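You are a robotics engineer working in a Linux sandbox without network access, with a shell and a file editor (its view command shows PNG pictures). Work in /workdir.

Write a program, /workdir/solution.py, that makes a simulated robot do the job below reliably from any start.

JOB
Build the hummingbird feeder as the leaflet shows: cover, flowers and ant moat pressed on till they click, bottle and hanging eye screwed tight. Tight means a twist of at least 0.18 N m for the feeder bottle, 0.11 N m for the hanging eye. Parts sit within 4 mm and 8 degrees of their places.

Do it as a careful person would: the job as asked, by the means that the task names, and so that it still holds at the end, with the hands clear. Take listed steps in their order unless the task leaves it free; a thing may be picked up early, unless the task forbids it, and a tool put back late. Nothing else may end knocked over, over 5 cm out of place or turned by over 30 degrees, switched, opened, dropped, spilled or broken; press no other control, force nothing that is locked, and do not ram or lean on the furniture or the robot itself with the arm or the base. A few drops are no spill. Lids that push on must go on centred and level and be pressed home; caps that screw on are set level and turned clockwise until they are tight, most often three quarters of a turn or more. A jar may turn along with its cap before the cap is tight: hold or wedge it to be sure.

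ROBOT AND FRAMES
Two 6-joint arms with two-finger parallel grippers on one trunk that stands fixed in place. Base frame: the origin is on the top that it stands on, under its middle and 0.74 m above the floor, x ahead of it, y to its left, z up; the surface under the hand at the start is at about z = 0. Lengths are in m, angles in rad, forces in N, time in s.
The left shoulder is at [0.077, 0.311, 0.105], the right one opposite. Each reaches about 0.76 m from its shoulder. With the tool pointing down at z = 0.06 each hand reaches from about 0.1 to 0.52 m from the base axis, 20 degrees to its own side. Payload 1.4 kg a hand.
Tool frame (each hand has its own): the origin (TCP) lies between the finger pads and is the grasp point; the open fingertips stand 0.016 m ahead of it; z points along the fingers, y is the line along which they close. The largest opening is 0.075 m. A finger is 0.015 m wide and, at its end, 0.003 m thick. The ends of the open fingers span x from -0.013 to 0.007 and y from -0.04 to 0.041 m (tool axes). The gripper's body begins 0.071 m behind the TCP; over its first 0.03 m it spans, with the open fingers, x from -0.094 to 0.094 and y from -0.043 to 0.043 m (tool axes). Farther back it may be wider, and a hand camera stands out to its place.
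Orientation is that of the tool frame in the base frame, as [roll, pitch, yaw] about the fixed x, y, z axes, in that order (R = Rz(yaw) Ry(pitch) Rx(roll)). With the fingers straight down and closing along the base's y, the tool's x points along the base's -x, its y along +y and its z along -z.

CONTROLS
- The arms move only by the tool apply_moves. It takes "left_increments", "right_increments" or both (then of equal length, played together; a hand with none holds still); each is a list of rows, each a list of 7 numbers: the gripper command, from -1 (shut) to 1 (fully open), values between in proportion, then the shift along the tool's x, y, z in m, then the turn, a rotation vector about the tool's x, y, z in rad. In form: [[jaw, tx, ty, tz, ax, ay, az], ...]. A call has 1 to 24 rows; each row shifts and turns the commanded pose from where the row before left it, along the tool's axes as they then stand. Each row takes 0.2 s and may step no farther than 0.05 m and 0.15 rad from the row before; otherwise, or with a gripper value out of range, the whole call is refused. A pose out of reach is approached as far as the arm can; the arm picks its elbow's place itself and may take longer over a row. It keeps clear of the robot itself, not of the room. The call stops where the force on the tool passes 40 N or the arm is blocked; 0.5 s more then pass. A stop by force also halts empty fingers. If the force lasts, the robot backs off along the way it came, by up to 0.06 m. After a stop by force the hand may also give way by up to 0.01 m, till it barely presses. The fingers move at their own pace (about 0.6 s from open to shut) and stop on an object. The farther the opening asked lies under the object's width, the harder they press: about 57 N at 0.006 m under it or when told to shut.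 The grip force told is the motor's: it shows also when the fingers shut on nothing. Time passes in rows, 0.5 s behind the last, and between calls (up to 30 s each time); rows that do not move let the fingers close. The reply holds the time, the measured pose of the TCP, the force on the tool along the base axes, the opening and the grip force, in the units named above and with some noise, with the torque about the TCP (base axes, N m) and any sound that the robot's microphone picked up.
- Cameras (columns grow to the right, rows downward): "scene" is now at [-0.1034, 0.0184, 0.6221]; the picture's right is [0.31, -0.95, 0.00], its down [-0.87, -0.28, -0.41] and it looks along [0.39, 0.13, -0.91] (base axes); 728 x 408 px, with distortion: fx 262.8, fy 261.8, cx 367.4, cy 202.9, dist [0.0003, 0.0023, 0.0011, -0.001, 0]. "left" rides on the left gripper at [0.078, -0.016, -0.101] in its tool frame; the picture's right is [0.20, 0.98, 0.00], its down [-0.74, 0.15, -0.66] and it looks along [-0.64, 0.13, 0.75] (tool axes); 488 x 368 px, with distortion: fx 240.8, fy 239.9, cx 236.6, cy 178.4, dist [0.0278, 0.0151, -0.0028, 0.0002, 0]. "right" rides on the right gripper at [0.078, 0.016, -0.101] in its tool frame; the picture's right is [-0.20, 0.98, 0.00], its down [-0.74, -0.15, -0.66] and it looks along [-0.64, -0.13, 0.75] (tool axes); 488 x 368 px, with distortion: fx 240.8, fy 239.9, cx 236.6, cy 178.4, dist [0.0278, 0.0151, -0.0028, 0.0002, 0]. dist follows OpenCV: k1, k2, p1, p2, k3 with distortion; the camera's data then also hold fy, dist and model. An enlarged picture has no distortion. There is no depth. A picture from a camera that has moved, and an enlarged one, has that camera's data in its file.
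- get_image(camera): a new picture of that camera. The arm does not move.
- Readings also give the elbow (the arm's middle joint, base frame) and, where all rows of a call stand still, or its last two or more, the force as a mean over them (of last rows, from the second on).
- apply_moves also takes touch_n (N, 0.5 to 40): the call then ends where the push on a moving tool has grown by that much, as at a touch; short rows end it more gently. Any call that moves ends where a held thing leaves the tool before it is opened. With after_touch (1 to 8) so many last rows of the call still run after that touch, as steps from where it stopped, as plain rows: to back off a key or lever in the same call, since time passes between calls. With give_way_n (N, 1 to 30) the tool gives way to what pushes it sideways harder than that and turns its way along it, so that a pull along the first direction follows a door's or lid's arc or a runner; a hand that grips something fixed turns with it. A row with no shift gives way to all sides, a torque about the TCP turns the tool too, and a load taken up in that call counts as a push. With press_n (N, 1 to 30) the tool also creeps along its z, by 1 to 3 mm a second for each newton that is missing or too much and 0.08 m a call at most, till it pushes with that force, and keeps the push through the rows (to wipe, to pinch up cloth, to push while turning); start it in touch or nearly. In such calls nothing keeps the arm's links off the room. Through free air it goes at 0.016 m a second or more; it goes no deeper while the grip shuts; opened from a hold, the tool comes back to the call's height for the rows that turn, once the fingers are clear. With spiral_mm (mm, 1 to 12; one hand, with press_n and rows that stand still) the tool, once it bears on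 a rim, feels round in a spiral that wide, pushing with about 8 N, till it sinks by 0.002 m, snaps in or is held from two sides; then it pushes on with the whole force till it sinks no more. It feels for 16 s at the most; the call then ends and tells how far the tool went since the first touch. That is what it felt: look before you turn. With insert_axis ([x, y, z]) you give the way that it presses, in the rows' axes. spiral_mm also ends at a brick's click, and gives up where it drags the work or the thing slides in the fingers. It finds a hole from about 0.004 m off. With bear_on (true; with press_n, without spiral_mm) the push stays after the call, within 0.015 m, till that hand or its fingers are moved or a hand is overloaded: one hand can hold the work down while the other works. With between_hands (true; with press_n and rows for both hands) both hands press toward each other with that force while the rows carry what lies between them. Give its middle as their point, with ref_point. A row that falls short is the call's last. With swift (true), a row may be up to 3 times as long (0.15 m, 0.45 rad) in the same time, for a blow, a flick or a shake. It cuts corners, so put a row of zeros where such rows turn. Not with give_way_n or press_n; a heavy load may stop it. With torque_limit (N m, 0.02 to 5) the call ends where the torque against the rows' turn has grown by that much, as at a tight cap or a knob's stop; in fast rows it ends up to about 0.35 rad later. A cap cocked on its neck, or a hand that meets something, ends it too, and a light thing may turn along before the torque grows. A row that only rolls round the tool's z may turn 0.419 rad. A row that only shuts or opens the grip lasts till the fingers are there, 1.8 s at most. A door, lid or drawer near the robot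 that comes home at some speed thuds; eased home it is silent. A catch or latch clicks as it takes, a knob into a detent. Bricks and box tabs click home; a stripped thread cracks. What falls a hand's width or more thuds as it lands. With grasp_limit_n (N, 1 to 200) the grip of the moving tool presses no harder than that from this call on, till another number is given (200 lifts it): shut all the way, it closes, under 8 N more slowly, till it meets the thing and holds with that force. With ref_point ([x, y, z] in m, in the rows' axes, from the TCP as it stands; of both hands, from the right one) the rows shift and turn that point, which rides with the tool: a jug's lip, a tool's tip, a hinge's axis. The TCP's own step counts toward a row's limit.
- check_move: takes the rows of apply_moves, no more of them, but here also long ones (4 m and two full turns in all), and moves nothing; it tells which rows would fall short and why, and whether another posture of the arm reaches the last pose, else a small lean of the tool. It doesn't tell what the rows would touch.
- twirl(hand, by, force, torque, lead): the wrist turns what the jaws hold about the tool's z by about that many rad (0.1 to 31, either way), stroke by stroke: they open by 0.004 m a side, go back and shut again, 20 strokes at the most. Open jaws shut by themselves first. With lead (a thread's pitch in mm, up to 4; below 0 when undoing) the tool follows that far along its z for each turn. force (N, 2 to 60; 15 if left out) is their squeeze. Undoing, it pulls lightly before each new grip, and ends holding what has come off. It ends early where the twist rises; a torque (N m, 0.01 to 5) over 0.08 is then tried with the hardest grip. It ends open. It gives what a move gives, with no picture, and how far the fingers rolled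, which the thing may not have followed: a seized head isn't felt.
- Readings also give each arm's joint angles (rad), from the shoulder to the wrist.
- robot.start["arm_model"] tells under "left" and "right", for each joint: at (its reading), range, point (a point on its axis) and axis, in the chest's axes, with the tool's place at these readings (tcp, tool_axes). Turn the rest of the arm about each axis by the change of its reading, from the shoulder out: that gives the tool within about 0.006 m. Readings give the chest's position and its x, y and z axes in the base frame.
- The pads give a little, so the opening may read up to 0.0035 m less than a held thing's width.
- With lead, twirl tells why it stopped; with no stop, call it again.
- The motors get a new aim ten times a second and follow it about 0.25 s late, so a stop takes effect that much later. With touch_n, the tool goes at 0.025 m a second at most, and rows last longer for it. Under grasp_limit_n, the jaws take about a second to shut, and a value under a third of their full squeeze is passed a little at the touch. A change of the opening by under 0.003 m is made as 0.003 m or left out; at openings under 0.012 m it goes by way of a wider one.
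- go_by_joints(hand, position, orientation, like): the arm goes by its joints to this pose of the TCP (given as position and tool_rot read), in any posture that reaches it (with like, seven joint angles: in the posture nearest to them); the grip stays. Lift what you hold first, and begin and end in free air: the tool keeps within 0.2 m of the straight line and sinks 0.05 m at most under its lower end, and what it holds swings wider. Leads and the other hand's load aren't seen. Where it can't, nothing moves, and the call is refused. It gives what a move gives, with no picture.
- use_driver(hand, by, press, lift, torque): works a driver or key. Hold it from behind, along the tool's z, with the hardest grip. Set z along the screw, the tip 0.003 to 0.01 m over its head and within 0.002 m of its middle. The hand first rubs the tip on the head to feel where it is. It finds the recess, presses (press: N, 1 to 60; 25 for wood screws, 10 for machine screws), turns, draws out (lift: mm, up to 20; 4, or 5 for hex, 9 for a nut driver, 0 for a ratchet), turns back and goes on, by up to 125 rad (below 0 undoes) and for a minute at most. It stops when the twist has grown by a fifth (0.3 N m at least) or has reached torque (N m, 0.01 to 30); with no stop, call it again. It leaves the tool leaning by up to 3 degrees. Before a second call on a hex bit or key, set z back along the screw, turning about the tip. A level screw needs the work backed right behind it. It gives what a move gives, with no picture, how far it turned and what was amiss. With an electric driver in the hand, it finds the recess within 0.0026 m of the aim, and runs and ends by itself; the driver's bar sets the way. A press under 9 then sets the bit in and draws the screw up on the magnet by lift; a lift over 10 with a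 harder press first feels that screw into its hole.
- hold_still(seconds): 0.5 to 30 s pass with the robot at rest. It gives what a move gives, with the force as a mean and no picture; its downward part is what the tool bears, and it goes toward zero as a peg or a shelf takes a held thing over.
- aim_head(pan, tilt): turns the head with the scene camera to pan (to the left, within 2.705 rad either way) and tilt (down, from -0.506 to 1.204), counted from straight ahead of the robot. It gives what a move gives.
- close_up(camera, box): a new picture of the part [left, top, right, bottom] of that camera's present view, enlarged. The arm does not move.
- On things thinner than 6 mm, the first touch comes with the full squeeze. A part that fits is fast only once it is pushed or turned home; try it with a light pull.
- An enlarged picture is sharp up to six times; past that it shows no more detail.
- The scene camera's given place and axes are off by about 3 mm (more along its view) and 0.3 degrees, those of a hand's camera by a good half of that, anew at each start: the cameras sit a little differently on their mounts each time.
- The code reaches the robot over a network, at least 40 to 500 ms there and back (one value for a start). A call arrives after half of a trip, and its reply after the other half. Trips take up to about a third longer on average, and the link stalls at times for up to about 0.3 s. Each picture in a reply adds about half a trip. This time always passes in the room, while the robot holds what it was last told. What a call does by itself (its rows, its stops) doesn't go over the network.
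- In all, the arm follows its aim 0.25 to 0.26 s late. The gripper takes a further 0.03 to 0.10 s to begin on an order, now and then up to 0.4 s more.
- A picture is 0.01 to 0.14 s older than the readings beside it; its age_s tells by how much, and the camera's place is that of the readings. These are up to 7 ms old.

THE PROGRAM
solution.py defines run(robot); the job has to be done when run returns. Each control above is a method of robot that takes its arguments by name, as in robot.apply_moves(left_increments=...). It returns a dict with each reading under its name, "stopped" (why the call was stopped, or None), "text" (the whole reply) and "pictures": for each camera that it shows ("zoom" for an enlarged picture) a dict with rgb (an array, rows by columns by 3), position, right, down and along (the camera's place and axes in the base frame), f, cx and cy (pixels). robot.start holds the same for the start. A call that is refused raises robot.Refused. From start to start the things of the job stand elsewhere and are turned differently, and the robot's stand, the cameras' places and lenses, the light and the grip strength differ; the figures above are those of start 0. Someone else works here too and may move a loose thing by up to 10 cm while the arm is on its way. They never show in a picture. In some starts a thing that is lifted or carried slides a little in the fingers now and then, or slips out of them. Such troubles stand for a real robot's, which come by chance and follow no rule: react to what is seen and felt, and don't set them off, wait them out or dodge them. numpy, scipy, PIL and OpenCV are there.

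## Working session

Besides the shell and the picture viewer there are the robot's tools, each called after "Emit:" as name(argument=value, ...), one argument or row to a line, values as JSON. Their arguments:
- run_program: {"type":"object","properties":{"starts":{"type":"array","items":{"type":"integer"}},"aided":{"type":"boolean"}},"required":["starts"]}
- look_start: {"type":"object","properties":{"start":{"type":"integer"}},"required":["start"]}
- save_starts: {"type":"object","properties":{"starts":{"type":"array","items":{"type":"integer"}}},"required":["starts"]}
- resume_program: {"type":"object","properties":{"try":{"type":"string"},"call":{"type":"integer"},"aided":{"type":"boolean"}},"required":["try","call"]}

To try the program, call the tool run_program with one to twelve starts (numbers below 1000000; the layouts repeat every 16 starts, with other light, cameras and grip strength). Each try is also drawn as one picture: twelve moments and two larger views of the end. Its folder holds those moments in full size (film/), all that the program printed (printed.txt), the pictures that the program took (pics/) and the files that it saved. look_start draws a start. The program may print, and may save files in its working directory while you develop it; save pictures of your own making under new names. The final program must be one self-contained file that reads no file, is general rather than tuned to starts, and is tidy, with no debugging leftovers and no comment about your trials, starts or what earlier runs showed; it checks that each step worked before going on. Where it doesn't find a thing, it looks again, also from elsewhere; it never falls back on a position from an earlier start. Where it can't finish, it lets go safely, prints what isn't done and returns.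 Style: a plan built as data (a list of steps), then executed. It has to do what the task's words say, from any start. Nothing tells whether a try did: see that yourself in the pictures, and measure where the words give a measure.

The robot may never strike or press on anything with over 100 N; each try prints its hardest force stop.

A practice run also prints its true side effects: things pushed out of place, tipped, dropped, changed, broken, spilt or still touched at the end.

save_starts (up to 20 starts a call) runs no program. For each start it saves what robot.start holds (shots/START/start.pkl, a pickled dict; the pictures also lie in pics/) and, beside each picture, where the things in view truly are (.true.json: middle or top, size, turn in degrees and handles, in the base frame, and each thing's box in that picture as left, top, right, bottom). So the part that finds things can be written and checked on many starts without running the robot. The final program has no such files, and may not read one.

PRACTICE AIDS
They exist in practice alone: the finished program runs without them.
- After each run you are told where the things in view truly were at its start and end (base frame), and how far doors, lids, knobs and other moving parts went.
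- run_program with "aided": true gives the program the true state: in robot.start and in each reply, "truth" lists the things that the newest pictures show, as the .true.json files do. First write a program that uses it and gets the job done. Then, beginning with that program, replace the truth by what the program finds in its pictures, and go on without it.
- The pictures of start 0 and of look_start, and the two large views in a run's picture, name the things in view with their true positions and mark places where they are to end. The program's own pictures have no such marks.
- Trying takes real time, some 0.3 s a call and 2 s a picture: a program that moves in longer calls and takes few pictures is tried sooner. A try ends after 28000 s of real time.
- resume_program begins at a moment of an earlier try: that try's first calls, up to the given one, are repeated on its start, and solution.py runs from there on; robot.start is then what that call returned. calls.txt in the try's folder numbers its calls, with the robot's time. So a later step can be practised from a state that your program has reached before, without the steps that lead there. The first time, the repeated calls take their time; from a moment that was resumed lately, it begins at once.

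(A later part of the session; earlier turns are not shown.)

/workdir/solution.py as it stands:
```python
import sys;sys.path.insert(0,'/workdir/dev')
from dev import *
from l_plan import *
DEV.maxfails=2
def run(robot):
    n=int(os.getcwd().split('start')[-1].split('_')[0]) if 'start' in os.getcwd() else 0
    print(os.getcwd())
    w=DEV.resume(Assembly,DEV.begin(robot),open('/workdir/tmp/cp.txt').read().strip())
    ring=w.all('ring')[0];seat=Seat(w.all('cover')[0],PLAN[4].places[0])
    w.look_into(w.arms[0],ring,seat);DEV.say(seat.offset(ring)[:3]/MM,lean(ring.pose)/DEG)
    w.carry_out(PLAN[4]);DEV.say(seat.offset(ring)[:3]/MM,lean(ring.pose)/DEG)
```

```bash
cd /workdir && cat src/i_hands.py
```

```text
from h_setup import *  # BUILD


# --------------------------------------------------------------------------------------
# Handling: choosing a hold, picking up, passing from arm to arm by way of the table, letting go
# --------------------------------------------------------------------------------------

SLANTS = [*np.arange(-0.2, 0.95, 0.1), 1.1, 1.3, 1.5, 2.5, -0.5, -0.8, -1.1, -1.4, -2.42]
HOVER = 15 * MM
JAW_MARGIN = 16 * MM
RELAY_COST = 1.0
FULL_SQUEEZE, SOFT_SQUEEZE = 200, 3  # newtons


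@dataclass
class Hold:
    """A grip with the hand's pose in the part's frame."""
    grip: Grip
    slant: float
    hand: np.ndarray

    def turned(self, angle):
        return Hold(self.grip, self.slant, spin(angle) @ self.hand)

    @property
    def opening(self):
        return min(WIDEST, self.grip.width * MM + JAW_MARGIN)

    @property
    def makeshift(self):
        """Whether it will only do for picking up a part that has fallen over."""
        return self.grip.depth < 3 or not -0.3 < self.slant < 1.0


def over(hand, height):
    """A hand's pose raised within the plane of its fingers."""
    up = unit(UP - hand[:3, 1] * hand[2, 1])
    return pose(up * height / up[2]) @ hand


@lru_cache
def holds_for(name):
    return [Hold(grip, slant, grip.hand(turn, slant))
            for grip in KINDS[name].grips for turn in grip.headings for slant in SLANTS]


class Handling(Survey):
    def overhang(self, thing, T, hands):
        """How far a thing at a pose stands up above the fingertips."""
        return thing.bulk(T)[:, 3].max() - hands[..., 2, 3] - FINGERTIP * hands[..., 2, 2]

    def efforts(self, arm, thing, T, at_seat=False, holds=None):
        """For each hold (rows) and each of its like turns (columns), how awkward it is with the thing at a pose."""
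        holds, turns = holds or holds_for(thing.name), thing.kind.turns(at_seat)
        hands = T @ np.array([spin(turn) for turn in turns]) @ np.array([[hold.hand] for hold in holds])
        above = hands.copy()
        above[..., 2, 3] += np.maximum(self.overhang(thing, T, hands), thing.kind.entry * MM) + HOVER
        postures, offset = arm.solve(hands), arm.reading - arm.posture
        spare = np.minimum(leeway(postures + offset), leeway(arm.solve(above) + offset))
        hosts = [other for other in self.things if other.found and other is not thing and not at_seat
                 and distances(np.r_[apply(T, thing.kind.shape.centre)[:2], 0, 0][None], other.bulk()) < 0]
        cylinders = self.obstacles(arm, [thing, *hosts])
        surrounds = (norm(cylinders[:, :2] - T[:2, 3]) < 5 * MM) & (cylinders[:, 3] > thing.bulk(T)[0, 3]) & at_seat
        cylinders = np.vstack([cylinders[~surrounds], *[host.posts() for host in hosts]])
        cylinders = cylinders[(cylinders[:, 3] > thing.bottom(T) + 1.5 * MM) | (not hosts)]
        room, widths = np.zeros(spare.shape), np.array([[hold.opening] for hold in holds])
        for width in np.unique(widths):
            some = (spare > 0.05) & (widths == width)
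            if some.any():
                room[some] = np.min([self.clearance(arm, postures[some], opening, cylinders, floor=-0.02)
                                     for opening in [width] + [width - JAW_MARGIN] * bool(hosts)], 0)
                fingers = carried(hands[some], hand_spheres(arm, width))
                too_deep = min(thing.bottom(T), 0.04) - MM - (fingers[..., 2] - fingers[..., 3]).min(1)
                room[some] = np.where(too_deep > 0, np.minimum(room[some], -3 * too_deep), room[some])
                if self.other(arm).steadying:
                    room[some] = np.minimum(room[some], self.hands_apart(arm, hands[some], width))
        room = np.minimum(room, (hands @ arm.camera.nominal)[..., 2, 3] - LOW_THINGS - 0.022)
        reach = norm(hands[..., :2, 3] - arm.base[:2, 3])
        effort = (0.06 / np.maximum(spare, 0.01) + 4 * MM / np.maximum(room, MM) - room.clip(max=0) / MM
                  + 2 * reach ** 2 + 4 * (1 + hands[..., 2, 2]) + 0.05 * postures[..., 5] ** 2)
        effort += sum(3 * np.exp(-norm(postures - mishap) ** 2) for mishap in arm.mishaps)
        effort += np.array([[hold.grip.handicap + 2.5 * (hold.slant < -0.3)] for hold in holds]) * at_seat
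        return effort + NO_WAY * (2 * (spare <= 0.05) + (room <= 2 * MM))

    def transfer(self, thing, origins, targets, turns=None):
        """The cost, arm and hold of the easiest carry, given each arm's efforts at its two ends."""
        total = np.array([origin + target.min(1, keepdims=True) for origin, target in zip(origins, targets)])
        arm, hold, turn = np.unravel_index(total.argmin(), total.shape)
        return total.min(), self.arms[arm], holds_for(thing.name)[hold].turned((thing.kind.turns() if turns is None else turns)[turn])

    def free_spots(self, thing, count):
        """Poses on the bare table between the arms at which a thing may be set down."""
        dish, spots = self.all("dish")[0], []
        jig = [(x, y, 0.045, 0) for x, y, _ in apply(dish.pose, np.vstack([around(4, np.pi / 4) * 0.085, around(4) * 0.06]))]
        board = [(*other.home[:2], 0.06, 0) for other in self.things if other.kind.rest and other.found]
        cylinders = np.vstack([self.obstacles(self.arms[0], [thing]), jig + board])
        stance = pose(turn=thing.pose) if lean(thing.pose) > 45 * DEG else np.eye(4)
        if lean(stance) > 120 * DEG:  # upside down, it is first laid on its side
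            stance = pose(turn=[102 * DEG, 0, 0])
        stance = raised(stance, -thing.bottom(stance))
        footprint = thing.bulk(stance)[:, [0, 1, 3, 2]] * [1, 1, 0, 1]
        for x, y, turn in self.random.uniform([0.08, -0.2, -np.pi], [0.45, 0.25, np.pi], (3000, 3)):
            T = pose([x, y, 0]) @ spin(turn)
            if min(distances(carried(T, footprint), cylinders), self.from_backdrop(carried(T, footprint))) > 0.012:
                spots.append(T @ stance)
            if len(spots) == count:
                break
        return spots

    def next_carry(self, thing, goal):
        """The cost, arm and hold with which to carry a thing to its seat; also a spot where it
        has to be set down and taken anew, if that is the easier way."""
        origins = [self.efforts(arm, thing, thing.pose) for arm in self.arms]
        targets = [self.efforts(arm, thing, goal, at_seat=True) for arm in self.arms]
        ways = [(*self.transfer(thing, origins, targets), None)]
        for spot in self.free_spots(thing, 60) if ways[0][0] > (NO_WAY if thing.kind.sunk else 2 + RELAY_COST) else []:
            between = [self.efforts(arm, thing, spot) for arm in self.arms]
            cost, arm, hold = self.transfer(thing, origins, between)
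            ways.append((cost + self.transfer(thing, between, targets)[0] + RELAY_COST, arm, hold, spot))
        return min(ways, key=lambda way: way[0])

    def open_jaws(self, arm, opening):
        arm.jaw = opening
        self.play(arm, [arm.aim] * 2)
        if arm.gentle:
            self.play(arm, [arm.aim], grasp_limit_n=FULL_SQUEEZE)
            arm.gentle = False

    def squeeze(self, arm, force):
        """Shut the fingers and wait until they rest."""
        arm.jaw, arm.gentle = 0.0, force < FULL_SQUEEZE
        for _ in range(6 if arm.gentle else 1):
            before = arm.opening
            self.play(arm, [arm.aim] * 2, grasp_limit_n=force)
            if before - arm.opening < 0.5 * MM:
                break

    def ease_to(self, arm, aim, step):
        count = int(np.abs(aim - arm.aim).max() / step) + 2
        self.play(arm, [*np.linspace(arm.aim, aim, count)[1:], aim, aim])

    def relax(self, arm):
        """Take all strain off the joints where they stand."""
        for _ in range(3):
            if np.abs(arm.strain).max() > 0.6:
                self.ease_to(arm, arm.reading + arm.droop_and_friction(arm.reading)[0], 0.03)

    def make_way(self, arm, place):
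        """Take the other arm away from a place where this one is going."""
        other = self.other(arm)
        if not other.steadying:
            crossing = other.name == "right" and min(place[1], arm.hand.pose[1, 3]) < -0.05
            self.park(other, 1.4 if crossing else LOOKOUTS[0][0][self.arms.index(other)])

    def align(self, arm, frame, measure, weights, tries):
        """Bring the hand or its load to a goal, which measure() finds anew after each move."""
        for attempt in range(tries + 1):
            goal = measure()
            error = gap(frame.pose, goal)
            DEV.note("  align", error[:3] / MM, error[3:] / DEG, weights @ error)  # DEV
            if np.abs(weights @ error).max() < 1.1 + 0.15 * attempt or attempt == tries:
                return error
            self.trim(arm, frame, goal, weights)

    def locate(self, arm, thing):
        thing.found = self.look_around(arm.camera, thing)
        if not thing.found and not thing.fitted:
            self.recognise(arm.camera, [thing], [thing.centre], 30 * MM, True)
        if not thing.found:
            thing.found = thing.fitted
            raise Failure(f"the {thing.name} is not where it was")
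        return thing.pose

    def grip_pose(self, arm, thing, hold):
        """Look where the hand has to go for a hold on a thing that it has come close to."""
        hand = self.locate(arm, thing) @ hold.hand
        step = gap(arm.hand.pose, hand)
        if norm(step[3:]) > 20 * DEG or norm(step[:2]) > 12 * MM + 0.4 * abs(step[2]):
            raise Failure(f"the {thing.name} does not lie as it did")
        return hand

    def take_hold(self, arm, thing, hold):
        self.make_way(arm, thing.centre)
        height = max(0.0, self.overhang(thing, thing.pose, thing.pose @ hold.hand)) + HOVER
        arm.jaw = hold.opening
        arm.mishaps.append(arm.solve(thing.pose @ hold.hand))
        self.travel(arm, arm.solve(over(thing.pose @ hold.hand, height)))
        for across in (2.2, 1.0, 1.0):
            self.align(arm, arm.hand, lambda: over(self.grip_pose(arm, thing, hold), height),
                       np.diag(1 / deviations(across, 8, 2.5, 3)), 3)
            self.straight(arm, raised(thing.pose @ hold.hand, 0.5 * MM))
            if gap(thing.pose @ hold.hand, arm.hand.pose)[2] < 5 * MM:
                self.close_on(arm, thing, hold)
                arm.mishaps.pop()
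                return
            self.straight(arm, over(arm.hand.pose, HOVER))
        raise Failure(f"the fingers do not get down around the {thing.name}")

    def close_on(self, arm, thing, hold):
        up = 0.6 if thing.kind.soft else 1.0 + hold.grip.depth / 12
        self.align(arm, arm.hand, lambda: self.grip_pose(arm, thing, hold),
                   np.diag(1 / deviations(1.2, up, 1.2, 2 if thing.kind.folds else 6)), 3)
        self.squeeze(arm, SOFT_SQUEEZE if thing.kind.soft else FULL_SQUEEZE)
        DEV.note("gripped", thing.name, arm.opening / MM, hold.grip.width)  # DEV
        if not (-10 if thing.kind.soft else -4) < arm.opening / MM - hold.grip.width < 3:
            raise Failure(f"the fingers did not close on the {thing.name}")
        thing.attach(arm.hand)
        thing.loosen(deviations(0.7, 0.5, 1.2, 1.5))
        arm.load, arm.hold = thing, hold

    def pick(self, arm, thing, hold):
        self.take_hold(arm, thing, hold)
        thing.fastened = False
        self.straight(arm, raised(arm.hand.pose, max(thing.kind.entry * MM + HOVER, 0.025)), 4 * MM, free=False)
        self.check_load(arm)

    def feels_load(self, arm):
        return arm.opening > 0.3 * arm.hold.grip.width * MM

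    def check_load(self, arm):
        """See how the load lies in the fingers."""
        thing = arm.load
        if not self.feels_load(arm):
            raise Failure(f"the {thing.name} has slipped from the fingers")
        if thing.kind.soft:
            across, share = thing.local[1, :3], 1 - (arm.opening / MM + 0.7) / arm.hold.grip.width
            thing.squashed = ring_shape(pose(turn=np.eye(3) - share * np.outer(across, across)))
        if not self.look_around(arm.camera, thing):
            raise Failure(f"the {thing.name} cannot be made out in the fingers")

    def release(self, arm, host=None, opening=None):
        """Open the fingers; the load stays on its host, or on the table."""
        self.relax(arm)
        thing, arm.load = arm.load, None
        thing.squashed = None
        thing.attach(host)
        thing.loosen(deviations(0.7, 1.5, 1.5, 1.5))
        self.open_jaws(arm, min(WIDEST, opening or arm.opening + 12 * MM))

    def withdraw(self, arm, thing):
        height = self.overhang(thing, thing.pose, arm.hand.pose) + HOVER
        if height > 0:
            self.straight(arm, raised(arm.hand.pose, height))

    def get_clear(self, arm):
        """Open an empty hand and raise it over the things around it."""
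        if not arm.jaw:
            self.open_jaws(arm, min(WIDEST, max(arm.opening + 5 * MM, 13 * MM)))
        tips = apply(arm.hand.pose, UP * FINGERTIP)
        cylinders = np.vstack([thing.bulk() for thing in self.things])
        top = cylinders[norm(cylinders[:, :2] - tips[:2]) < cylinders[:, 2] + 0.04, 3].max(initial=LOW_THINGS)
        if tips[2] < top + HOVER / 2:
            self.straight(arm, raised(arm.hand.pose, top + HOVER - tips[2]))

    def set_down(self, arm, spot):
        thing = arm.load
        self.make_way(arm, spot[:3, 3])
        self.travel(arm, arm.solve(raised(spot, HOVER + 10 * MM) @ inv(thing.local)))
        self.look_around(arm.camera, thing)
        self.straight(arm, raised(spot, -3 * MM) @ inv(thing.local), 4 * MM, free=False)
        self.release(arm)
        thing.place(None, pose([*thing.pose[:2, 3], spot[2, 3]], spin(heading(thing.pose @ inv(spot))) @ spot),
                    AS_FALLEN / 3 if lean(spot) > 0.1 else deviations(3, 0.5, 0.3, 3))
        self.withdraw(arm, thing)
        self.locate(arm, thing)

    def easiest(self, arm, poses, at_seat=False):
        """Of some poses for the load as it is held, and their like turns, the cost, pose and turn of the easiest."""
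        thing = arm.load
        efforts = np.array([self.efforts(arm, thing, T, at_seat, [Hold(arm.hold.grip, 0, inv(thing.local))])[0] for T in poses])
        best, turn = np.unravel_index(efforts.argmin(), efforts.shape)
        return efforts.min(), poses[best], spin(thing.kind.turns(at_seat)[turn])

    def put_aside(self, arm):
        """Set the load down on the bare table."""
        spots = self.free_spots(arm.load, 40)
        cost, spot, turn = self.easiest(arm, spots) if spots else (NO_WAY, None, None)
        if cost >= NO_WAY:
            raise Failure(f"there is no room to set the {arm.load.name} down")
        self.straight(arm, raised(arm.hand.pose, HOVER), free=False)
        self.set_down(arm, spot @ turn)
```

```bash
cd /workdir && cat src/j_fit.py src/k_screw.py
```

```text
from i_hands import *  # BUILD


# --------------------------------------------------------------------------------------
# Fitting: entering a seat, pressing home, screwing tight
# --------------------------------------------------------------------------------------

@dataclass
class Seat:
    """Where a part belongs, in the frame of the part that takes it."""
    host: Thing
    local: np.ndarray
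    landmarks: tuple = ()

    @property
    def pose(self):
        return self.host.pose @ self.local

    def goal(self, thing):
        """Where the hand lets the thing go: a soft one is only put into the seat's mouth."""
        return raised(self.pose, (thing.kind.entry + 4) * MM * thing.kind.soft)

    def nearest(self, thing):
        """The seated pose that is turned most nearly as the thing is now."""
        turn = heading(inv(self.pose) @ thing.pose)
        return self.pose @ spin(turn - wrap(turn, 2 * np.pi / thing.kind.folds) if thing.kind.keyed else turn)

    def offset(self, thing):
        """How far the thing is from being seated, in the seat's axes."""
        return gap(np.eye(4), inv(self.nearest(thing)) @ thing.pose)

    def contains(self, thing, depth=2 * MM):
        """Whether the thing has gone into the seat's mouth by that depth at least."""
        offset = self.offset(thing)
        return norm(offset[:2]) < 4.5 * MM and norm(offset[3:]) < 25 * DEG and -5 * MM < offset[2] < thing.kind.entry * MM - depth

    def bears(self, thing):
        """Whether the thing sits in its place."""
        offset = self.offset(thing)
        return norm(offset[:3]) < 3.2 * MM and norm(offset[3:]) < 7 * DEG


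class Fitting(Handling):
    def present(self, arm, seat):
        """Carry the load to a place above its seat."""
        thing = arm.load
        cost, _, turn = self.easiest(arm, [seat.goal(thing)], at_seat=True)
        if cost > NO_WAY + 10:
            raise Failure(f"the {arm.name} hand cannot bring the {thing.name} to its place")
        self.make_way(arm, seat.pose[:3, 3])
        self.travel(arm, arm.solve(raised(seat.pose @ turn, thing.kind.entry * MM + HOVER) @ inv(thing.local)))

    def find_seat(self, arm, seat):
        for _ in range(3):
            if any([self.look(arm.camera, thing) for thing in (*seat.landmarks, seat.host)]):
                return seat.pose
            arm.loosen(3 * arm.STRAY)
        if not self.look_around(arm.camera, seat.host):
            raise Failure(f"the {seat.host.name} cannot be seen")
        return seat.pose

    def measure(self, arm, seat):
        """Look at the load and its seat; returns the load's offset from being seated."""
        self.check_load(arm)
        self.find_seat(arm, seat)
        DEV.note("  offset", seat.offset(arm.load)[:3] / MM, seat.offset(arm.load)[3:] / DEG)  # DEV
        return seat.offset(arm.load)

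    def hover(self, arm, seat, height, tolerance, tries):
        """Line the load up at a height from which the shoulder alone swings it into the seat's mouth."""
        thing = arm.load
        swing = arm.jacobian(thing.pose[:3, 3])[:, 1]
        swing /= swing[2]

        def goal():
            self.measure(arm, seat)
            return nudge(seat.nearest(thing) @ pose(UP * thing.kind.entry * MM), swing * height)

        self.align(arm, thing, goal, (np.eye(6) - np.outer(swing - np.eye(6)[2], np.eye(6)[2])) / tolerance[:, None], tries)

    def dip(self, arm, seat, depth):
        """Swing the load down by the shoulder alone, to a depth below the seat's mouth."""
        thing = arm.load
        drop = seat.offset(thing)[2] - thing.kind.entry * MM + depth
        step = -np.eye(6)[1] * drop / arm.jacobian(thing.pose[:3, 3])[2, 1]
        self.follow(arm, arm.reading + np.outer([0.5, 1], step), free=False)

    def enter(self, arm, seat):
        """Bring the load into the mouth of its seat."""
        mouth = arm.load.kind.entry * MM
        for attempt in range(8):
            height = self.measure(arm, seat)[2]
            if seat.contains(arm.load):
                return
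            if height < mouth - 2 * MM:
                self.straight(arm, raised(arm.hand.pose, mouth + 3.5 * MM - height), free=False)
            self.lower(arm, seat, mouth + 3.5 * MM)
            self.hover(arm, seat, 3.2 * MM, deviations(0.4 if attempt else 0.6, 2, 0.9, 1.3 if arm.load.kind.keyed else 8), 3)
            self.dip(arm, seat, 4.5 * MM)
        raise Failure(f"the {arm.load.name} did not enter its seat")

    def lower(self, arm, seat, height):
        """Move the load straight to a height over its seated pose."""
        thing = arm.load
        self.straight(arm, seat.nearest(thing) @ pose(UP * height) @ inv(thing.local), 3 * MM, free=False)

    def look_into(self, arm, thing, seat):
        """Look how a ring has come to rest in its seat: flat, or leaning on the wall."""
        self.find_seat(arm, seat)
        camera, stances = arm.camera, [(seat.local, deviations(0.5, 2, 3, 1))]
        stances += [(seat.local @ spin(turn) @ pose([0, 4 * MM, 8 * MM], [tilt, 0, 0]), deviations(1, 1.5, 8, 8))
                    for turn in thing.kind.turns() for tilt in (0.5, 0.8, 1.1)]
        picture = self.snap(camera, apply(seat.pose, UP * 10 * MM) + around(8) @ camera.pose[:3, :3].T * 24 * MM)

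        def worth(stance):
            thing.place(seat.host, *stance)
            expected, spread = thing.seen_from(camera)[0], 2 * thing.spread_from(camera)
            return picture.fit(thing.shape, expected, spread, self.blockers(camera, thing), 3 * stance[1][0]).worth

        thing.place(seat.host, *max(stances, key=worth))
        self.locate(arm, thing)

    def tamp(self, thing, seat):
        """With shut fingers, push down the high side of a ring that leans within its seat. The fingers
        slide down the wall with their straight edge, or as nearly so as an arm can turn."""
        x, y, _ = -(inv(seat.pose) @ thing.pose)[:3, 2] * np.sign(thing.pose[2, 2])
        hands = [spin(np.arctan2(y, x)) @ pose([(13 - 3 * abs(np.sin(turn))) * MM, 0, 28 * MM], [0, -0.45, 0])
                 @ spin(np.pi + turn) @ DOWN @ pose(turn=[0, -0.34, 0]) @ pose([-5 * MM, 0, -FINGERTIP])
                 for turn in sorted(np.arange(-1.6, 1.61, 0.1), key=abs)]
        arms = sorted(self.arms, key=lambda arm: norm(thing.centre - arm.base[:3, 3]))
        ways = [(arm, hand) for hand in hands for arm in arms
                if leeway(arm.solve(seat.pose @ raised(hand, HOVER / 2)) + arm.reading - arm.posture) > 0.12]
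        if not ways:
            raise Failure(f"neither hand can get at the {thing.name}")
        arm, hand = ways[0]
        DEV.say("tamp", arm.name, [h is hand for h in hands].index(True) / 20)  # DEV
        self.make_way(arm, thing.centre)
        arm.jaw = 0.0
        self.travel(arm, arm.solve(seat.pose @ raised(hand, HOVER)))
        for height, across in ((HOVER, 2), (0.0, 0.7)):
            self.align(arm, arm.hand, lambda: self.find_seat(arm, seat) @ raised(hand, height),
                       np.diag(1 / deviations(across, 2, 2, 4)), 3)
        for height in (-27 * MM, 0.0):
            self.straight(arm, seat.pose @ raised(hand, height), 3 * MM, free=False)
        self.open_jaws(arm, 50 * MM)
        self.look_into(arm, thing, seat)

    def push(self, arm, force, point):
        """Bear straight down on a point with a force."""
        J = arm.jacobian(point)
        sinking = np.linalg.solve(J, [0, 0, -1, 0, 0, 0])
        droop, friction = arm.droop_and_friction(arm.reading)
        self.ease_to(arm, arm.reading + droop + np.clip(sinking, -1, 1) * friction - J[2] * force / STIFFNESS, 0.015)

    def press(self, arm, snaps):
        """Push on the load harder and harder until so many joints have snapped; tells whether they have."""
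        for force in (6, 14, 21, 27, 32, 36):
            if self.snaps < snaps:
                self.push(arm, force, arm.load.pose[:3, 3])
                DEV.note("  pushed", force, arm.force, self.snaps)  # DEV
        self.relax(arm)
        return self.snaps >= snaps
from j_fit import *  # BUILD


# --------------------------------------------------------------------------------------
# Screwing
# --------------------------------------------------------------------------------------

BEARING_DOWN = 7.0  # newtons, while turning
SIDE_GRIP = Grip((0, 0, 21), 50, 5, 0)
STAND_OFF = pose([0, 0, -42 * MM])


class Screwing(Fitting):
    def orbit(self, seat, hand, angles, pitch=0.0):
        """The poses of a hand that goes round the axis of a seat, along a thread."""
        axis = seat.pose
        return np.array([axis @ pose(UP * pitch * a / (2 * np.pi), UP * a) @ inv(axis) @ hand for a in angles])

    def scope(self, arm, seat, hand, way):
        """How far a hand can go round a seat, anticlockwise (1) or clockwise (-1)."""
        angles = np.arange(0, 4.4, 0.05)
        hands = self.orbit(seat, hand, way * angles)
        spare, room = leeway(arm.solve(hands) + arm.reading - arm.posture), self.hands_apart(arm, hands, 43 * MM)
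        fine = (spare > min(0.1, spare[0] - 0.005)) & (room > min(3 * MM, room[0] - MM))
        return angles[np.cumprod(fine) > 0][-1]

    def turn(self, arm, seat, start, angles, **options):
        """Turn the hand clockwise through angles, counted from its starting pose, while it bears down."""
        hands = self.orbit(seat, start, [angles[0] + 0.05, *angles], arm.load.kind.pitch * MM)
        readings, aims = arm.readings_for(arm.solve(hands)), []
        for before, reading in zip(readings, readings[1:]):
            droop, friction = arm.droop_and_friction(reading)
            J = joint_motions(link_frames(arm.carrier, arm.true_joints(reading)), seat.pose[:3, 3])
            strain = np.clip(10 * unit(reading - before), -1, 1)
            aims.append(reading + droop + strain * friction - J[2] * BEARING_DOWN / STIFFNESS)
        return self.play(arm, aims, **options)

    def stroke(self, arm, seat, twist):
        """Turn the load as far as the arm can: briskly while the thread has far to go, and then
        bit by bit. Tells whether it has become tight."""
        thing = arm.load
        self.push(arm, BEARING_DOWN - 2, seat.pose[:3, 3])
        free_run = (self.measure(arm, seat)[2] / MM - 1.0) / thing.kind.pitch * 2 * np.pi
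        start = arm.hand.pose
        scope = self.scope(arm, seat, start, -1)
        DEV.note("stroke", scope, free_run)  # DEV
        if min(scope, free_run) > 0.2:
            self.turn(arm, seat, start, -np.arange(0.1, min(scope, free_run) + 0.01, 0.1), torque_limit=0.4)
        for _ in range(120):
            turned = wrap(heading(start @ inv(arm.hand.pose)) - 2) + 2
            if turned > scope - 0.08 and arm.moment[2] < twist / 2:
                break
            self.turn(arm, seat, start, [-turned - (np.clip(arm.moment[2], 0.2, twist - 0.1) + 0.45) / STIFFNESS[5]])
            DEV.note("  turned", turned * 1000, arm.moment * 100, arm.force, seat.offset(thing)[:3] / MM, self.other(arm).moment[2], level=1)  # DEV
            if arm.moment[2] > twist:
                return True
        return False

    def regrip(self, arm, seat):
        """Let go, swing back as far as the arm can, and take hold again."""
        thing, slant = arm.load, arm.hold.slant
        holds = [hold.turned(turn) for hold in holds_for(thing.name) if hold.slant == slant and hold.grip.depth > 3
                 for turn in thing.kind.turns()]
        self.release(arm, seat.host, max(hold.opening for hold in holds) - 4 * MM)
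        start = arm.hand.pose
        angles = np.array([wrap(heading(thing.pose @ hold.hand @ inv(start)) - 2) + 2 for hold in holds])
        best = np.where(angles < self.scope(arm, seat, start, 1) + 0.03, angles, -9).argmax()
        hands = self.orbit(seat, thing.pose @ holds[best].hand, np.linspace(-angles[best], 0, int(abs(angles[best]) / 0.12) + 2))
        self.follow(arm, arm.readings_for(arm.solve(hands)))
        self.find_seat(arm, seat)
        self.close_on(arm, thing, holds[best])

    def screw(self, arm, seat, twist):
        """Turn the load until it resists with a twist (N m)."""
        for _ in range(50):
            if self.stroke(arm, seat, twist):
                return
            self.regrip(arm, seat)
        raise Failure(f"the {arm.load.name} does not get tight")

    def steady(self, arm, thing):
        """Hold a fitted part from the side, so that it cannot turn along."""
        x, y, _ = thing.centre - arm.base[:3, 3]
        hand = SIDE_GRIP.hand(np.arctan2(y, x) - 0.3 * np.sign(arm.base[1, 3]), np.pi / 2)
        arm.jaw = WIDEST
        self.travel(arm, arm.solve(pose(thing.pose[:3, 3]) @ hand @ STAND_OFF))
        arm.steadying = True
        arm.loosen(2 * arm.STRAY)
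        self.align(arm, arm.hand, lambda: pose(self.locate(arm, thing)[:3, 3]) @ hand @ STAND_OFF,
                   np.diag(1 / deviations(3, 3, 2, 3)), 3)
        self.straight(arm, pose(thing.pose[:3, 3]) @ hand)
        self.align(arm, arm.hand, lambda: pose(self.locate(arm, thing)[:3, 3]) @ hand,
                   np.diag(1 / deviations(1, 1.5, 0.8, 4)), 3)
        self.squeeze(arm, FULL_SQUEEZE)
        self.relax(arm)
        DEV.note("steadied", arm.opening / MM, arm.force)  # DEV
        if abs(arm.opening / MM - SIDE_GRIP.width) > 4:
            raise Failure(f"the fingers did not close on the {thing.name}")

    def stop_steadying(self, arm):
        if arm.steadying:
            self.relax(arm)
            self.open_jaws(arm, WIDEST)
            arm.steadying = False
            self.straight(arm, arm.hand.pose @ STAND_OFF)
```

```bash
cd /workdir && cat src/l_plan.py; cat dev/build.py; cat dev/dev.py
```

```text
from k_screw import *  # BUILD


# --------------------------------------------------------------------------------------
# Carrying out a step of the leaflet
# --------------------------------------------------------------------------------------

ATTEMPTS = 8


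class Assembly(Screwing):
    snaps_due = 0  # how many snap joints the fitted parts have
    seat = None  # the one being worked on

    def let_down(self, arm, seat, step):
        """For a part that simply rests in its seat."""
        self.enter(arm, seat)
        self.lower(arm, seat, -2 * MM)
        for force in (5, 10):
            if self.measure(arm, seat)[2] > 1.5 * MM:
                self.push(arm, force, arm.load.pose[:3, 3])

    def drop_in(self, arm, seat, step):
        """For a part whose seat is too narrow for the fingers; they stay just above its rim."""
        self.measure(arm, seat)
        height = FINGERTIP + 4.4 * MM - arm.load.local[2, 3]
        self.lower(arm, seat, (arm.load.kind.entry + 2) * MM + height)
        self.hover(arm, seat, height, deviations(0.4, 0.9, 0.9, 8), 6)

    def snap_on(self, arm, seat, step):
        self.enter(arm, seat)
        self.lower(arm, seat, 0.0)
        self.measure(arm, seat)
        if not self.press(arm, self.snaps_due + 1):
            raise Failure(f"the {arm.load.name} did not click")

    def screw_in(self, arm, seat, step):
        self.enter(arm, seat)
        self.screw(arm, seat, step.twist)
        if self.snaps < self.snaps_due and not self.press(arm, self.snaps_due):
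            raise Failure(f"the {seat.host.name} has come loose")

    def pair_off(self, name, seats):
        """The part and seat to begin with, if each part is to go where it gets most easily."""
        things = [thing for thing in self.all(name) if thing.found and not thing.fitted]
        if not things:
            raise Failure(f"no {name} can be found")
        origins = [[self.efforts(arm, thing, thing.pose) for arm in self.arms] for thing in things]
        targets = [[self.efforts(arm, things[0], seat.goal(things[0]), True) for arm in self.arms] for seat in seats]
        costs = np.array([[self.transfer(things[0], origin, target)[0] for target in targets] for origin in origins])
        order = min(itertools.permutations(range(len(seats)), len(things)),
                    key=lambda order: costs[range(len(things)), order].clip(0, 3 + RELAY_COST).sum())
        first = costs[range(len(things)), order].argmin()
        return things[first], seats[order[first]]

    def fetch(self, thing, seat):
        """Get a part into a hand that can fit it; returns that arm."""
        for _ in range(4):
            cost, arm, hold, spot = self.next_carry(thing, seat.goal(thing))
            DEV.note("CARRY", thing.name, cost, arm.name, hold.slant, spot is not None)  # DEV
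            if cost >= NO_WAY + 15:
                break
            self.pick(arm, thing, hold)
            if spot is None:
                return arm
            self.set_down(arm, spot)
        raise Failure(f"neither hand can bring the {thing.name} to its place")

    def retake(self, thing):
        """Take hold of a part that is in its seat but not yet home; returns the arm."""
        efforts = [self.efforts(arm, thing, thing.pose, True) for arm in self.arms]
        cost, arm, hold = self.transfer(thing, efforts, efforts, thing.kind.turns(at_seat=True))
        if cost >= NO_WAY:
            raise Failure(f"neither hand can get at the {thing.name}")
        self.take_hold(arm, thing, hold)
        return arm

    def stand_in(self, arm, seat):
        """Leave the load standing in the mouth of its seat."""
        thing = arm.load
        self.approach(arm, seat)
        self.enter(arm, seat)
        self.lower(arm, seat, 3 * MM)
        self.release(arm, seat.host, arm.hold.opening)
        self.withdraw(arm, thing)

    def approach(self, arm, seat):
        offset = seat.offset(arm.load)
        if norm(offset[:2]) > 8 * MM or norm(offset[3:]) > 25 * DEG or offset[2] > arm.load.kind.entry * MM + 2 * HOVER:
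            self.present(arm, seat)

    def inspect(self, arm, seat):
        """Let the load go and look how it sits."""
        thing = arm.load
        self.release(arm, seat.host, arm.hold.opening)
        self.stop_steadying(self.other(arm))
        self.withdraw(arm, thing)
        if thing.kind.soft:
            self.look_into(arm, thing, seat)
        else:
            self.find_seat(arm, seat)
            self.locate(arm, thing)
        DEV.note("off", thing.name, seat.offset(thing)[:3] / MM, seat.offset(thing)[3:] / DEG, self.snaps)  # DEV

    def install(self, thing, seat, step):
        arm = next((arm for arm in self.arms if arm.load is thing), None)
        if not arm and thing.spread_from(None)[2, 2] > (3 * MM) ** 2:
            self.hunt(thing)
        if not thing.found:
            raise Failure(f"the {thing.name} cannot be found")
        if not arm and thing.kind.soft and norm(seat.offset(thing)[:2]) < 7.5 * MM and not seat.bears(thing):
            self.tamp(thing, seat)
        elif arm or not (seat.bears(thing) and (thing.fastened or not step.fastens)):
            tipped = not arm and lean(thing.pose) > 30 * DEG
            arm = arm or (self.retake(thing) if seat.contains(thing) else self.fetch(thing, seat))
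            if step.fastens and (tipped or arm.hold.makeshift):
                self.stand_in(arm, seat)
                arm = self.retake(thing)
            if step.steadied:
                self.steady(self.other(arm), seat.host)
            self.approach(arm, seat)
            step.method(self, arm, seat, step)
            thing.fastened = True
            self.inspect(arm, seat)
        if not seat.bears(thing):
            raise Failure(f"the {thing.name} does not sit in its place")
        thing.attach(seat.host)
        thing.fitted, self.snaps_due = True, max(self.snaps, self.snaps_due)
        for arm in self.arms:
            arm.mishaps.clear()

    def trace_fall(self, arm, seat):
        """Look for a load that has slipped out: in its seat, and then straight below."""
        thing = arm.load
        self.release(arm, None, arm.hold.opening)
        T, entry = thing.pose, thing.kind.entry
        if norm(seat.offset(thing)[:2]) < 8 * MM:
            thing.place(seat.host, inv(seat.host.pose) @ raised(seat.nearest(thing), entry * MM / 4), deviations(1, entry / 4, 3, 4))
        else:
            at_home = norm((thing.centre - thing.home)[:2]) < 20 * MM
            height = thing.kind.rest * MM if at_home else self.ground(thing, thing.centre)
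            thing.place(None, raised(T, height - thing.bottom(T)), deviations(2, 2, 3, 8))
        self.get_clear(arm)
        with suppress(Failure):
            self.locate(arm, thing)

    def let_go(self, arm, seat):
        """Leave the load where it is safe: in its seat if it has got that far, else on the table."""
        thing = arm.load
        if seat.contains(thing):
            self.release(arm, seat.host, arm.hold.opening)
            self.withdraw(arm, thing)
        else:
            self.put_aside(arm)

    def recover(self, seat, afresh):
        """After a failure, bring the hands into the clear and find what is missing. A hand keeps its
        load, unless the part is to be taken afresh."""
        for arm in self.arms:
            self.relax(arm)
            self.stop_steadying(arm)
        dropped = False
        for arm in self.arms:
            if arm.load:
                self.squeeze(arm, SOFT_SQUEEZE if arm.gentle else FULL_SQUEEZE)
                if not self.feels_load(arm):
                    self.trace_fall(arm, seat)
                    dropped = True
                elif not self.look_around(arm.camera, arm.load) or afresh:
                    self.let_go(arm, seat)
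            else:
                self.get_clear(arm)
        for thing in self.missing():
            if thing.parent:
                self.hunt(thing)
        if self.missing():
            self.survey(after_fall=dropped or afresh)
        for thing in self.missing():
            self.hunt(thing)

    def carry_out(self, step):
        host = self.all(step.host)[0]
        landmarks = tuple(thing for thing in self.things if thing.name == step.landmarks)
        seats, failures = [Seat(host, place, landmarks) for place in step.places], 0
        thing, self.seat = None, seats[0]
        while seats:
            try:
                if failures:
                    self.recover(self.seat, afresh=failures % 2 == 0)
                if not (thing and thing.found and not thing.fitted):
                    thing, self.seat = self.pair_off(step.part, seats)
                self.install(thing, self.seat, step)
                seats, failures = [seat for seat in seats if seat is not self.seat], 0
                DEV.checkpoint(self, f"{step.part}{len(seats)}")  # DEV
            except Failure as failure:
                failures += 1
                DEV.failed(self, failure)  # DEV
                if failures == ATTEMPTS:
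                    raise

    def finish(self):
        """Let go of everything and take the hands away."""
        for arm in self.arms:
            with suppress(Failure):
                self.stop_steadying(arm)
        for arm in self.arms:
            with suppress(Failure):
                if arm.load and self.feels_load(arm):
                    self.let_go(arm, self.seat)
            with suppress(Failure):
                if arm.load:
                    self.release(arm)
                self.get_clear(arm)
                self.stand_aside(arm)


# --------------------------------------------------------------------------------------
# The plan
# --------------------------------------------------------------------------------------

@dataclass
class Step:
    """Parts of one kind go to their places on a host. twist: the reading (N m) at which a thread is
    tight; it includes the friction of the wrist and of a rubbing collar. steadied: the other hand
    holds the host meanwhile. landmarks: parts that show where a hidden host is."""
    part: str
    host: str
    places: list
    method: object
    twist: float = 0.0
    steadied: bool = False
    landmarks: str = ""

    @property
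    def fastens(self):
        return self.method in (Assembly.snap_on, Assembly.screw_in)


def places(height, radius=0.0, count=1, phase=0.0):
    """Poses spaced evenly round a host's axis; lengths in millimetres."""
    return [spin(phase + 2 * np.pi * k / count) @ pose([radius * MM, 0, height * MM]) for k in range(count)]


PLAN = [
    Step("valve", "dish", places(4), Assembly.let_down),
    Step("perch", "dish", places(11.8, 62.7, 4), Assembly.let_down),
    Step("cover", "dish", places(22.4, phase=3 * DEG), Assembly.snap_on, landmarks="perch"),
    Step("flower", "cover", places(2.6, 42, 4, np.pi / 4), Assembly.snap_on),
    Step("ring", "cover", places(10.2), Assembly.drop_in),
    Step("bottle", "cover", places(13), Assembly.screw_in, twist=0.45),
    Step("moat", "bottle", places(98.4), Assembly.snap_on),
    Step("eye", "moat", places(23), Assembly.screw_in, twist=0.53, steadied=True),
]


def run(robot):
    robot = DEV.begin(robot)  # DEV
    assembly, remaining = Assembly(robot), list(PLAN)
    try:
        assembly.prepare()
        DEV.checkpoint(assembly, "cal")  # DEV
        while remaining:
            assembly.carry_out(remaining[0])
            remaining.pop(0)
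    except (Failure, robot.Refused) as failure:
        print(f"Stopped: {failure}. Not done: {', '.join(step.part for step in remaining)}.")
    else:
        print("The feeder is built.")
    assembly.finish()
import glob,re,sys
parts=[]
for f in sorted(glob.glob('/workdir/src/?_*.py')):
    parts.append('\n'.join(l for l in open(f).read().split('\n') if not l.rstrip().endswith(('# BUILD','# DEV'))).strip('\n'))
s='\n\n\n'.join(parts)+'\n'
open(sys.argv[1] if len(sys.argv)>1 else '/workdir/solution.py','w').write(s);compile(s,'solution.py','exec');assert 'DEV' not in s.replace('deviations','');print(s.count('\n'),'lines')
"""Development hooks (not part of the final program)."""
import sys,os,pickle,builtins,time,re
os.environ.setdefault('OMP_NUM_THREADS','1')
sys.path[:0]=['/workdir/src','/workdir/dev','/workdir']
import numpy as np,cv2
from c_vision import *
def fmt(v):
    if isinstance(v,(float,np.floating)): return f'{v:.2f}'
    if isinstance(v,np.ndarray): return '['+' '.join(f'{x:.1f}' for x in v.ravel())+']'
    return str(v)
def overlay(P,items,blockers=(),s=1.5,gain=1.0):
    im=cv2.resize(np.clip(P.rgb[:,:,::-1]*gain,0,255).astype(np.uint8),None,fx=s,fy=s,interpolation=cv2.INTER_CUBIC)
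    for i,(sh,T) in enumerate(items):
        e=P.visible_edges(sh,T,[x for j,x in enumerate(items) if j!=i]+list(blockers),4)
        px=(P.project(apply(T,e.points))+0.5)*s-0.5
        for p,l in zip(px,e.outer): cv2.circle(im,(int(p[0]*16),int(p[1]*16)),10,(0,255,255) if l else (255,255,0),-1,cv2.LINE_AA,4)
    return im
KNOWN=re.compile(r'^(time_s|(left|right)_|chest|head pan|(left|right) joints allow)')
class Spy:
    def __init__(s,robot,dev): s._r=robot;s._d=dev;s.start=robot.start;s.Refused=robot.Refused
    def __getattr__(s,name):
        def f(**k):
            r=getattr(s._r,name)(**k);d=s._d;d.n+=1
            if 'time_s' in r:d.t=r['time_s']
            if r.get('truth'): d.truth=r['truth']
            pickle.dump((d.n,name,k,{a:b for a,b in r.items() if a!='pictures'}),d.calls)
            if name not in('close_up','get_image'):
                x=[l for l in r['text'].split('\n') if l and not KNOWN.match(l) and not l.startswith('truth')]
                if x or r['stopped']: d.note('!!',name,r['stopped'],' | '.join(x)[:400])
            return r
        return f
class Dev:
    n=0;t=0;truth=None;log=None
    def begin(s,robot):
        s.log=open('log.txt','w',buffering=1);s.calls=open('calls.pkl','wb',buffering=0);os.makedirs('fits',exist_ok=True);s.t0=time.time();s.n=0
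        s.truth=s.truth0=robot.start.get('truth');return Spy(robot,s)
    def note(s,*a,level=0):
        line=f'{s.n:4d} {s.t:6.1f} '+'.'*level+' '.join(fmt(v) for v in a)
        print(line,file=s.log)
    def say(s,*a): s.note(*a);print(' '.join(fmt(v) for v in a))
    def looked(s,w,P,cam,thing,expected,fit,surprise):
        g=gap(expected,fit.pose)
        s.note('look',cam.name,thing.name,'sup',fit.support,fit.count,'sur',round(surprise),'d',g[:3]/MM,g[3:]/DEG,'at',thing.local[:3,3]/MM,lean(thing.pose)/DEG,level=1)
        if s.log:
            bl=w.blockers(cam,thing)
            cv2.imwrite(f'fits/{s.n:04d}_{thing.name}.jpg',overlay(P,[(thing.shape,fit.pose)],bl))
            back=inv(cam.pose)
            pickle.dump(dict(png=cv2.imencode('.png',P.rgb)[1],f=P.f,middle=P.middle,cam=cam.name,campose=cam.pose,name=thing.name,expected=expected,fit=fit.pose,support=fit.support,held=any(a.load is thing for a in w.arms),
                others=[(o.name,back@o.pose) for o in w.things if o.found and o is not thing],hands=[(a.opening,back@a.hand.pose) for a in w.arms]),open(f'fits/{s.n:04d}_{thing.name}.pkl','wb'))
    def missed(s,P,cam,thing,place):
        if s.log:
            cv2.imwrite(f'fits/{s.n:04d}_miss{thing.name}.jpg',P.rgb[:,:,::-1])
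            pickle.dump(dict(png=cv2.imencode('.png',P.rgb)[1],f=P.f,middle=P.middle,cam=cam.name,campose=cam.pose,name=thing.name,place=place),open(f'fits/{s.n:04d}_miss{thing.name}.pk','wb'))
    def played(s,w,arm,reply): s.note('  at',arm.name,arm.hand.pose[:3,3]/MM,'F',arm.force,'M',arm.moment*100,'w',arm.opening/MM,'strain',arm.strain,level=2)
    def shot(s,w,cam,T,r,tag):
        P=w.snap(cam,T+around(8)@cam.pose[:3,:3].T*r);cv2.imwrite(f'fits/{s.n:04d}_{tag}.png',P.rgb[:,:,::-1])
    def failed(s,w,f):
        s.say('FAILURE',f);s.checkpoint(w,f'fail{s.n}')
        for c in ['scene']+[a.name for a in w.arms if a.hand.pose[2,3]<0.3]:
            r=w.robot.get_image(camera=c);cv2.imwrite(f'fits/{s.n:04d}_fail_{c}.jpg',np.asarray(r['pictures'][c]['rgb'],np.uint8)[:,:,::-1])
        s.fails=getattr(s,'fails',0)+1
        if s.fails>=getattr(s,'maxfails',99): raise SystemExit('too many failures')
    def checkpoint(s,w,tag):
        d={k:v for k,v in w.__dict__.items() if k!='robot'};pickle.dump((s.n,d),open(f'cp_{tag}.pkl','wb'));s.note('CHECKPOINT',tag,'call',s.n)
    def resume(s,cls,robot,file):
        n,d=pickle.load(open(file,'rb'));w=cls.__new__(cls);w.__dict__.update(d);w.robot=robot;s.n=n;[t.__dict__.setdefault("squashed",None) for t in w.things];[a.__dict__.setdefault(k,v) for a in w.arms for k,v in dict(steadying=False,gentle=False,mishaps=[]).items()];[t.__dict__.setdefault("fastened",False) for t in w.things];w.__dict__.pop("backdrop") if len(w.backdrop[0])==4 and isinstance(w.backdrop[0],tuple) else 0;return w
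DEV=builtins.DEV=Dev()
def calls(run):
    f=open(f'{run}/calls.pkl','rb');C={}
    while True:
        try: n,name,k,r=pickle.load(f)
        except Exception: return C
        C[n]=(name,k,r)
def loadfit(f):
    from b_parts import KINDS,gripper_shape,BOARD
    d=pickle.load(open(f,'rb'));d['P']=Picture(dict(rgb=cv2.imdecode(d['png'],1),f=d['f'],cx=d['middle'][0]+.5,cy=d['middle'][1]+.5))
    d['block']=[(KINDS[n].shape,T) for n,T in d['others']]+[(gripper_shape(round(o,4)),T) for o,T in d['hands']];d['T']=d['fit'];d['file']=f
    W=d['campose']@d['fit']
    if d['name'] in('flower','eye','bottle') and W[2,3]<0.011: d['block'].append((BOARD,inv(d['campose'])@pose([*W[:2,3],0])))
    return d
```

```bash
cd /workdir && cat tmp/t2.py; timeout 500 python3 tmp/t2.py 2>&1 | tail -30; df -h /workdir | tail -1; du -sh runs
```

```text
import sys;sys.path.insert(0,'/workdir/dev')
from drops import *
import io;DEV.log=io.StringIO()
w=DEV.resume(Assembly,None,'runs/035_start79/cp_cover0.pkl');step=PLAN[3];cover=w.all('cover')[0]
seats=[Seat(cover,p) for p in step.places];print([(s.pose[:2,3]/MM).round() for s in seats])
for th in w.all('flower'):
    o=[w.efforts(a,th,th.pose) for a in w.arms];R=[]
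    for s in seats:
        t=[w.efforts(a,th,s.goal(th),True) for a in w.arms];c,a,h=w.transfer(th,o,t);R.append(f'{c:.1f}{a.name[0]}{h.slant:.1f}')
        tot=(o[0].min(1)+t[0].min(1))[:len(SLANTS)]
        if th.centre[0]>0.55: print('   ',' '.join(f'{sl:.1f}:{c:.1f}' for sl,c in zip(SLANTS,tot) if c<1020))
    print((th.centre/MM).round(),R)
[array([339., 184.]), array([383., 145.]), array([423., 189.]), array([379., 228.])]
[491. 433.  15.] ['2.4l0.1', '2.5l0.1', '2.5l0.1', '2.5l0.1']
    0.4:4.1 0.5:4.2 0.6:4.3 0.7:4.5 0.8:1009.8 -0.5:1012.0 -0.8:1013.6
    0.4:4.2 0.5:4.3 0.6:4.4 0.7:4.6 0.8:1009.9 -0.5:6.7 -0.8:1009.5
    0.4:4.1 0.5:4.2 0.6:4.3 0.7:4.5 0.8:1009.8 -0.5:1012.4
    0.4:4.2 0.5:4.3 0.6:4.4 0.7:4.6 0.8:1010.0 -0.5:6.6 -0.8:8.1
[561. 518.  15.] ['4.1l0.4', '4.2l0.4', '4.1l0.4', '4.2l0.4']
[526. 476.  15.] ['3.0l0.4', '3.1l0.4', '3.1l0.4', '3.2l0.4']
[456. 391.  15.] ['2.2l0.1', '2.3l0.0', '2.2l0.1', '2.2l0.0']
/dev/vda        252G  4.1G   78G   5% /
2.7G	runs
```

```bash
cd /workdir && cp tmp/sol_full.py solution.py && printf '\nDEV.maxfails=12\n' >> solution.py && cat solution.py && sync
```

```text
import sys;sys.path.insert(0,'/workdir/dev')
from dev import *
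from l_plan import *
DEV.maxfails=4

DEV.maxfails=12
```

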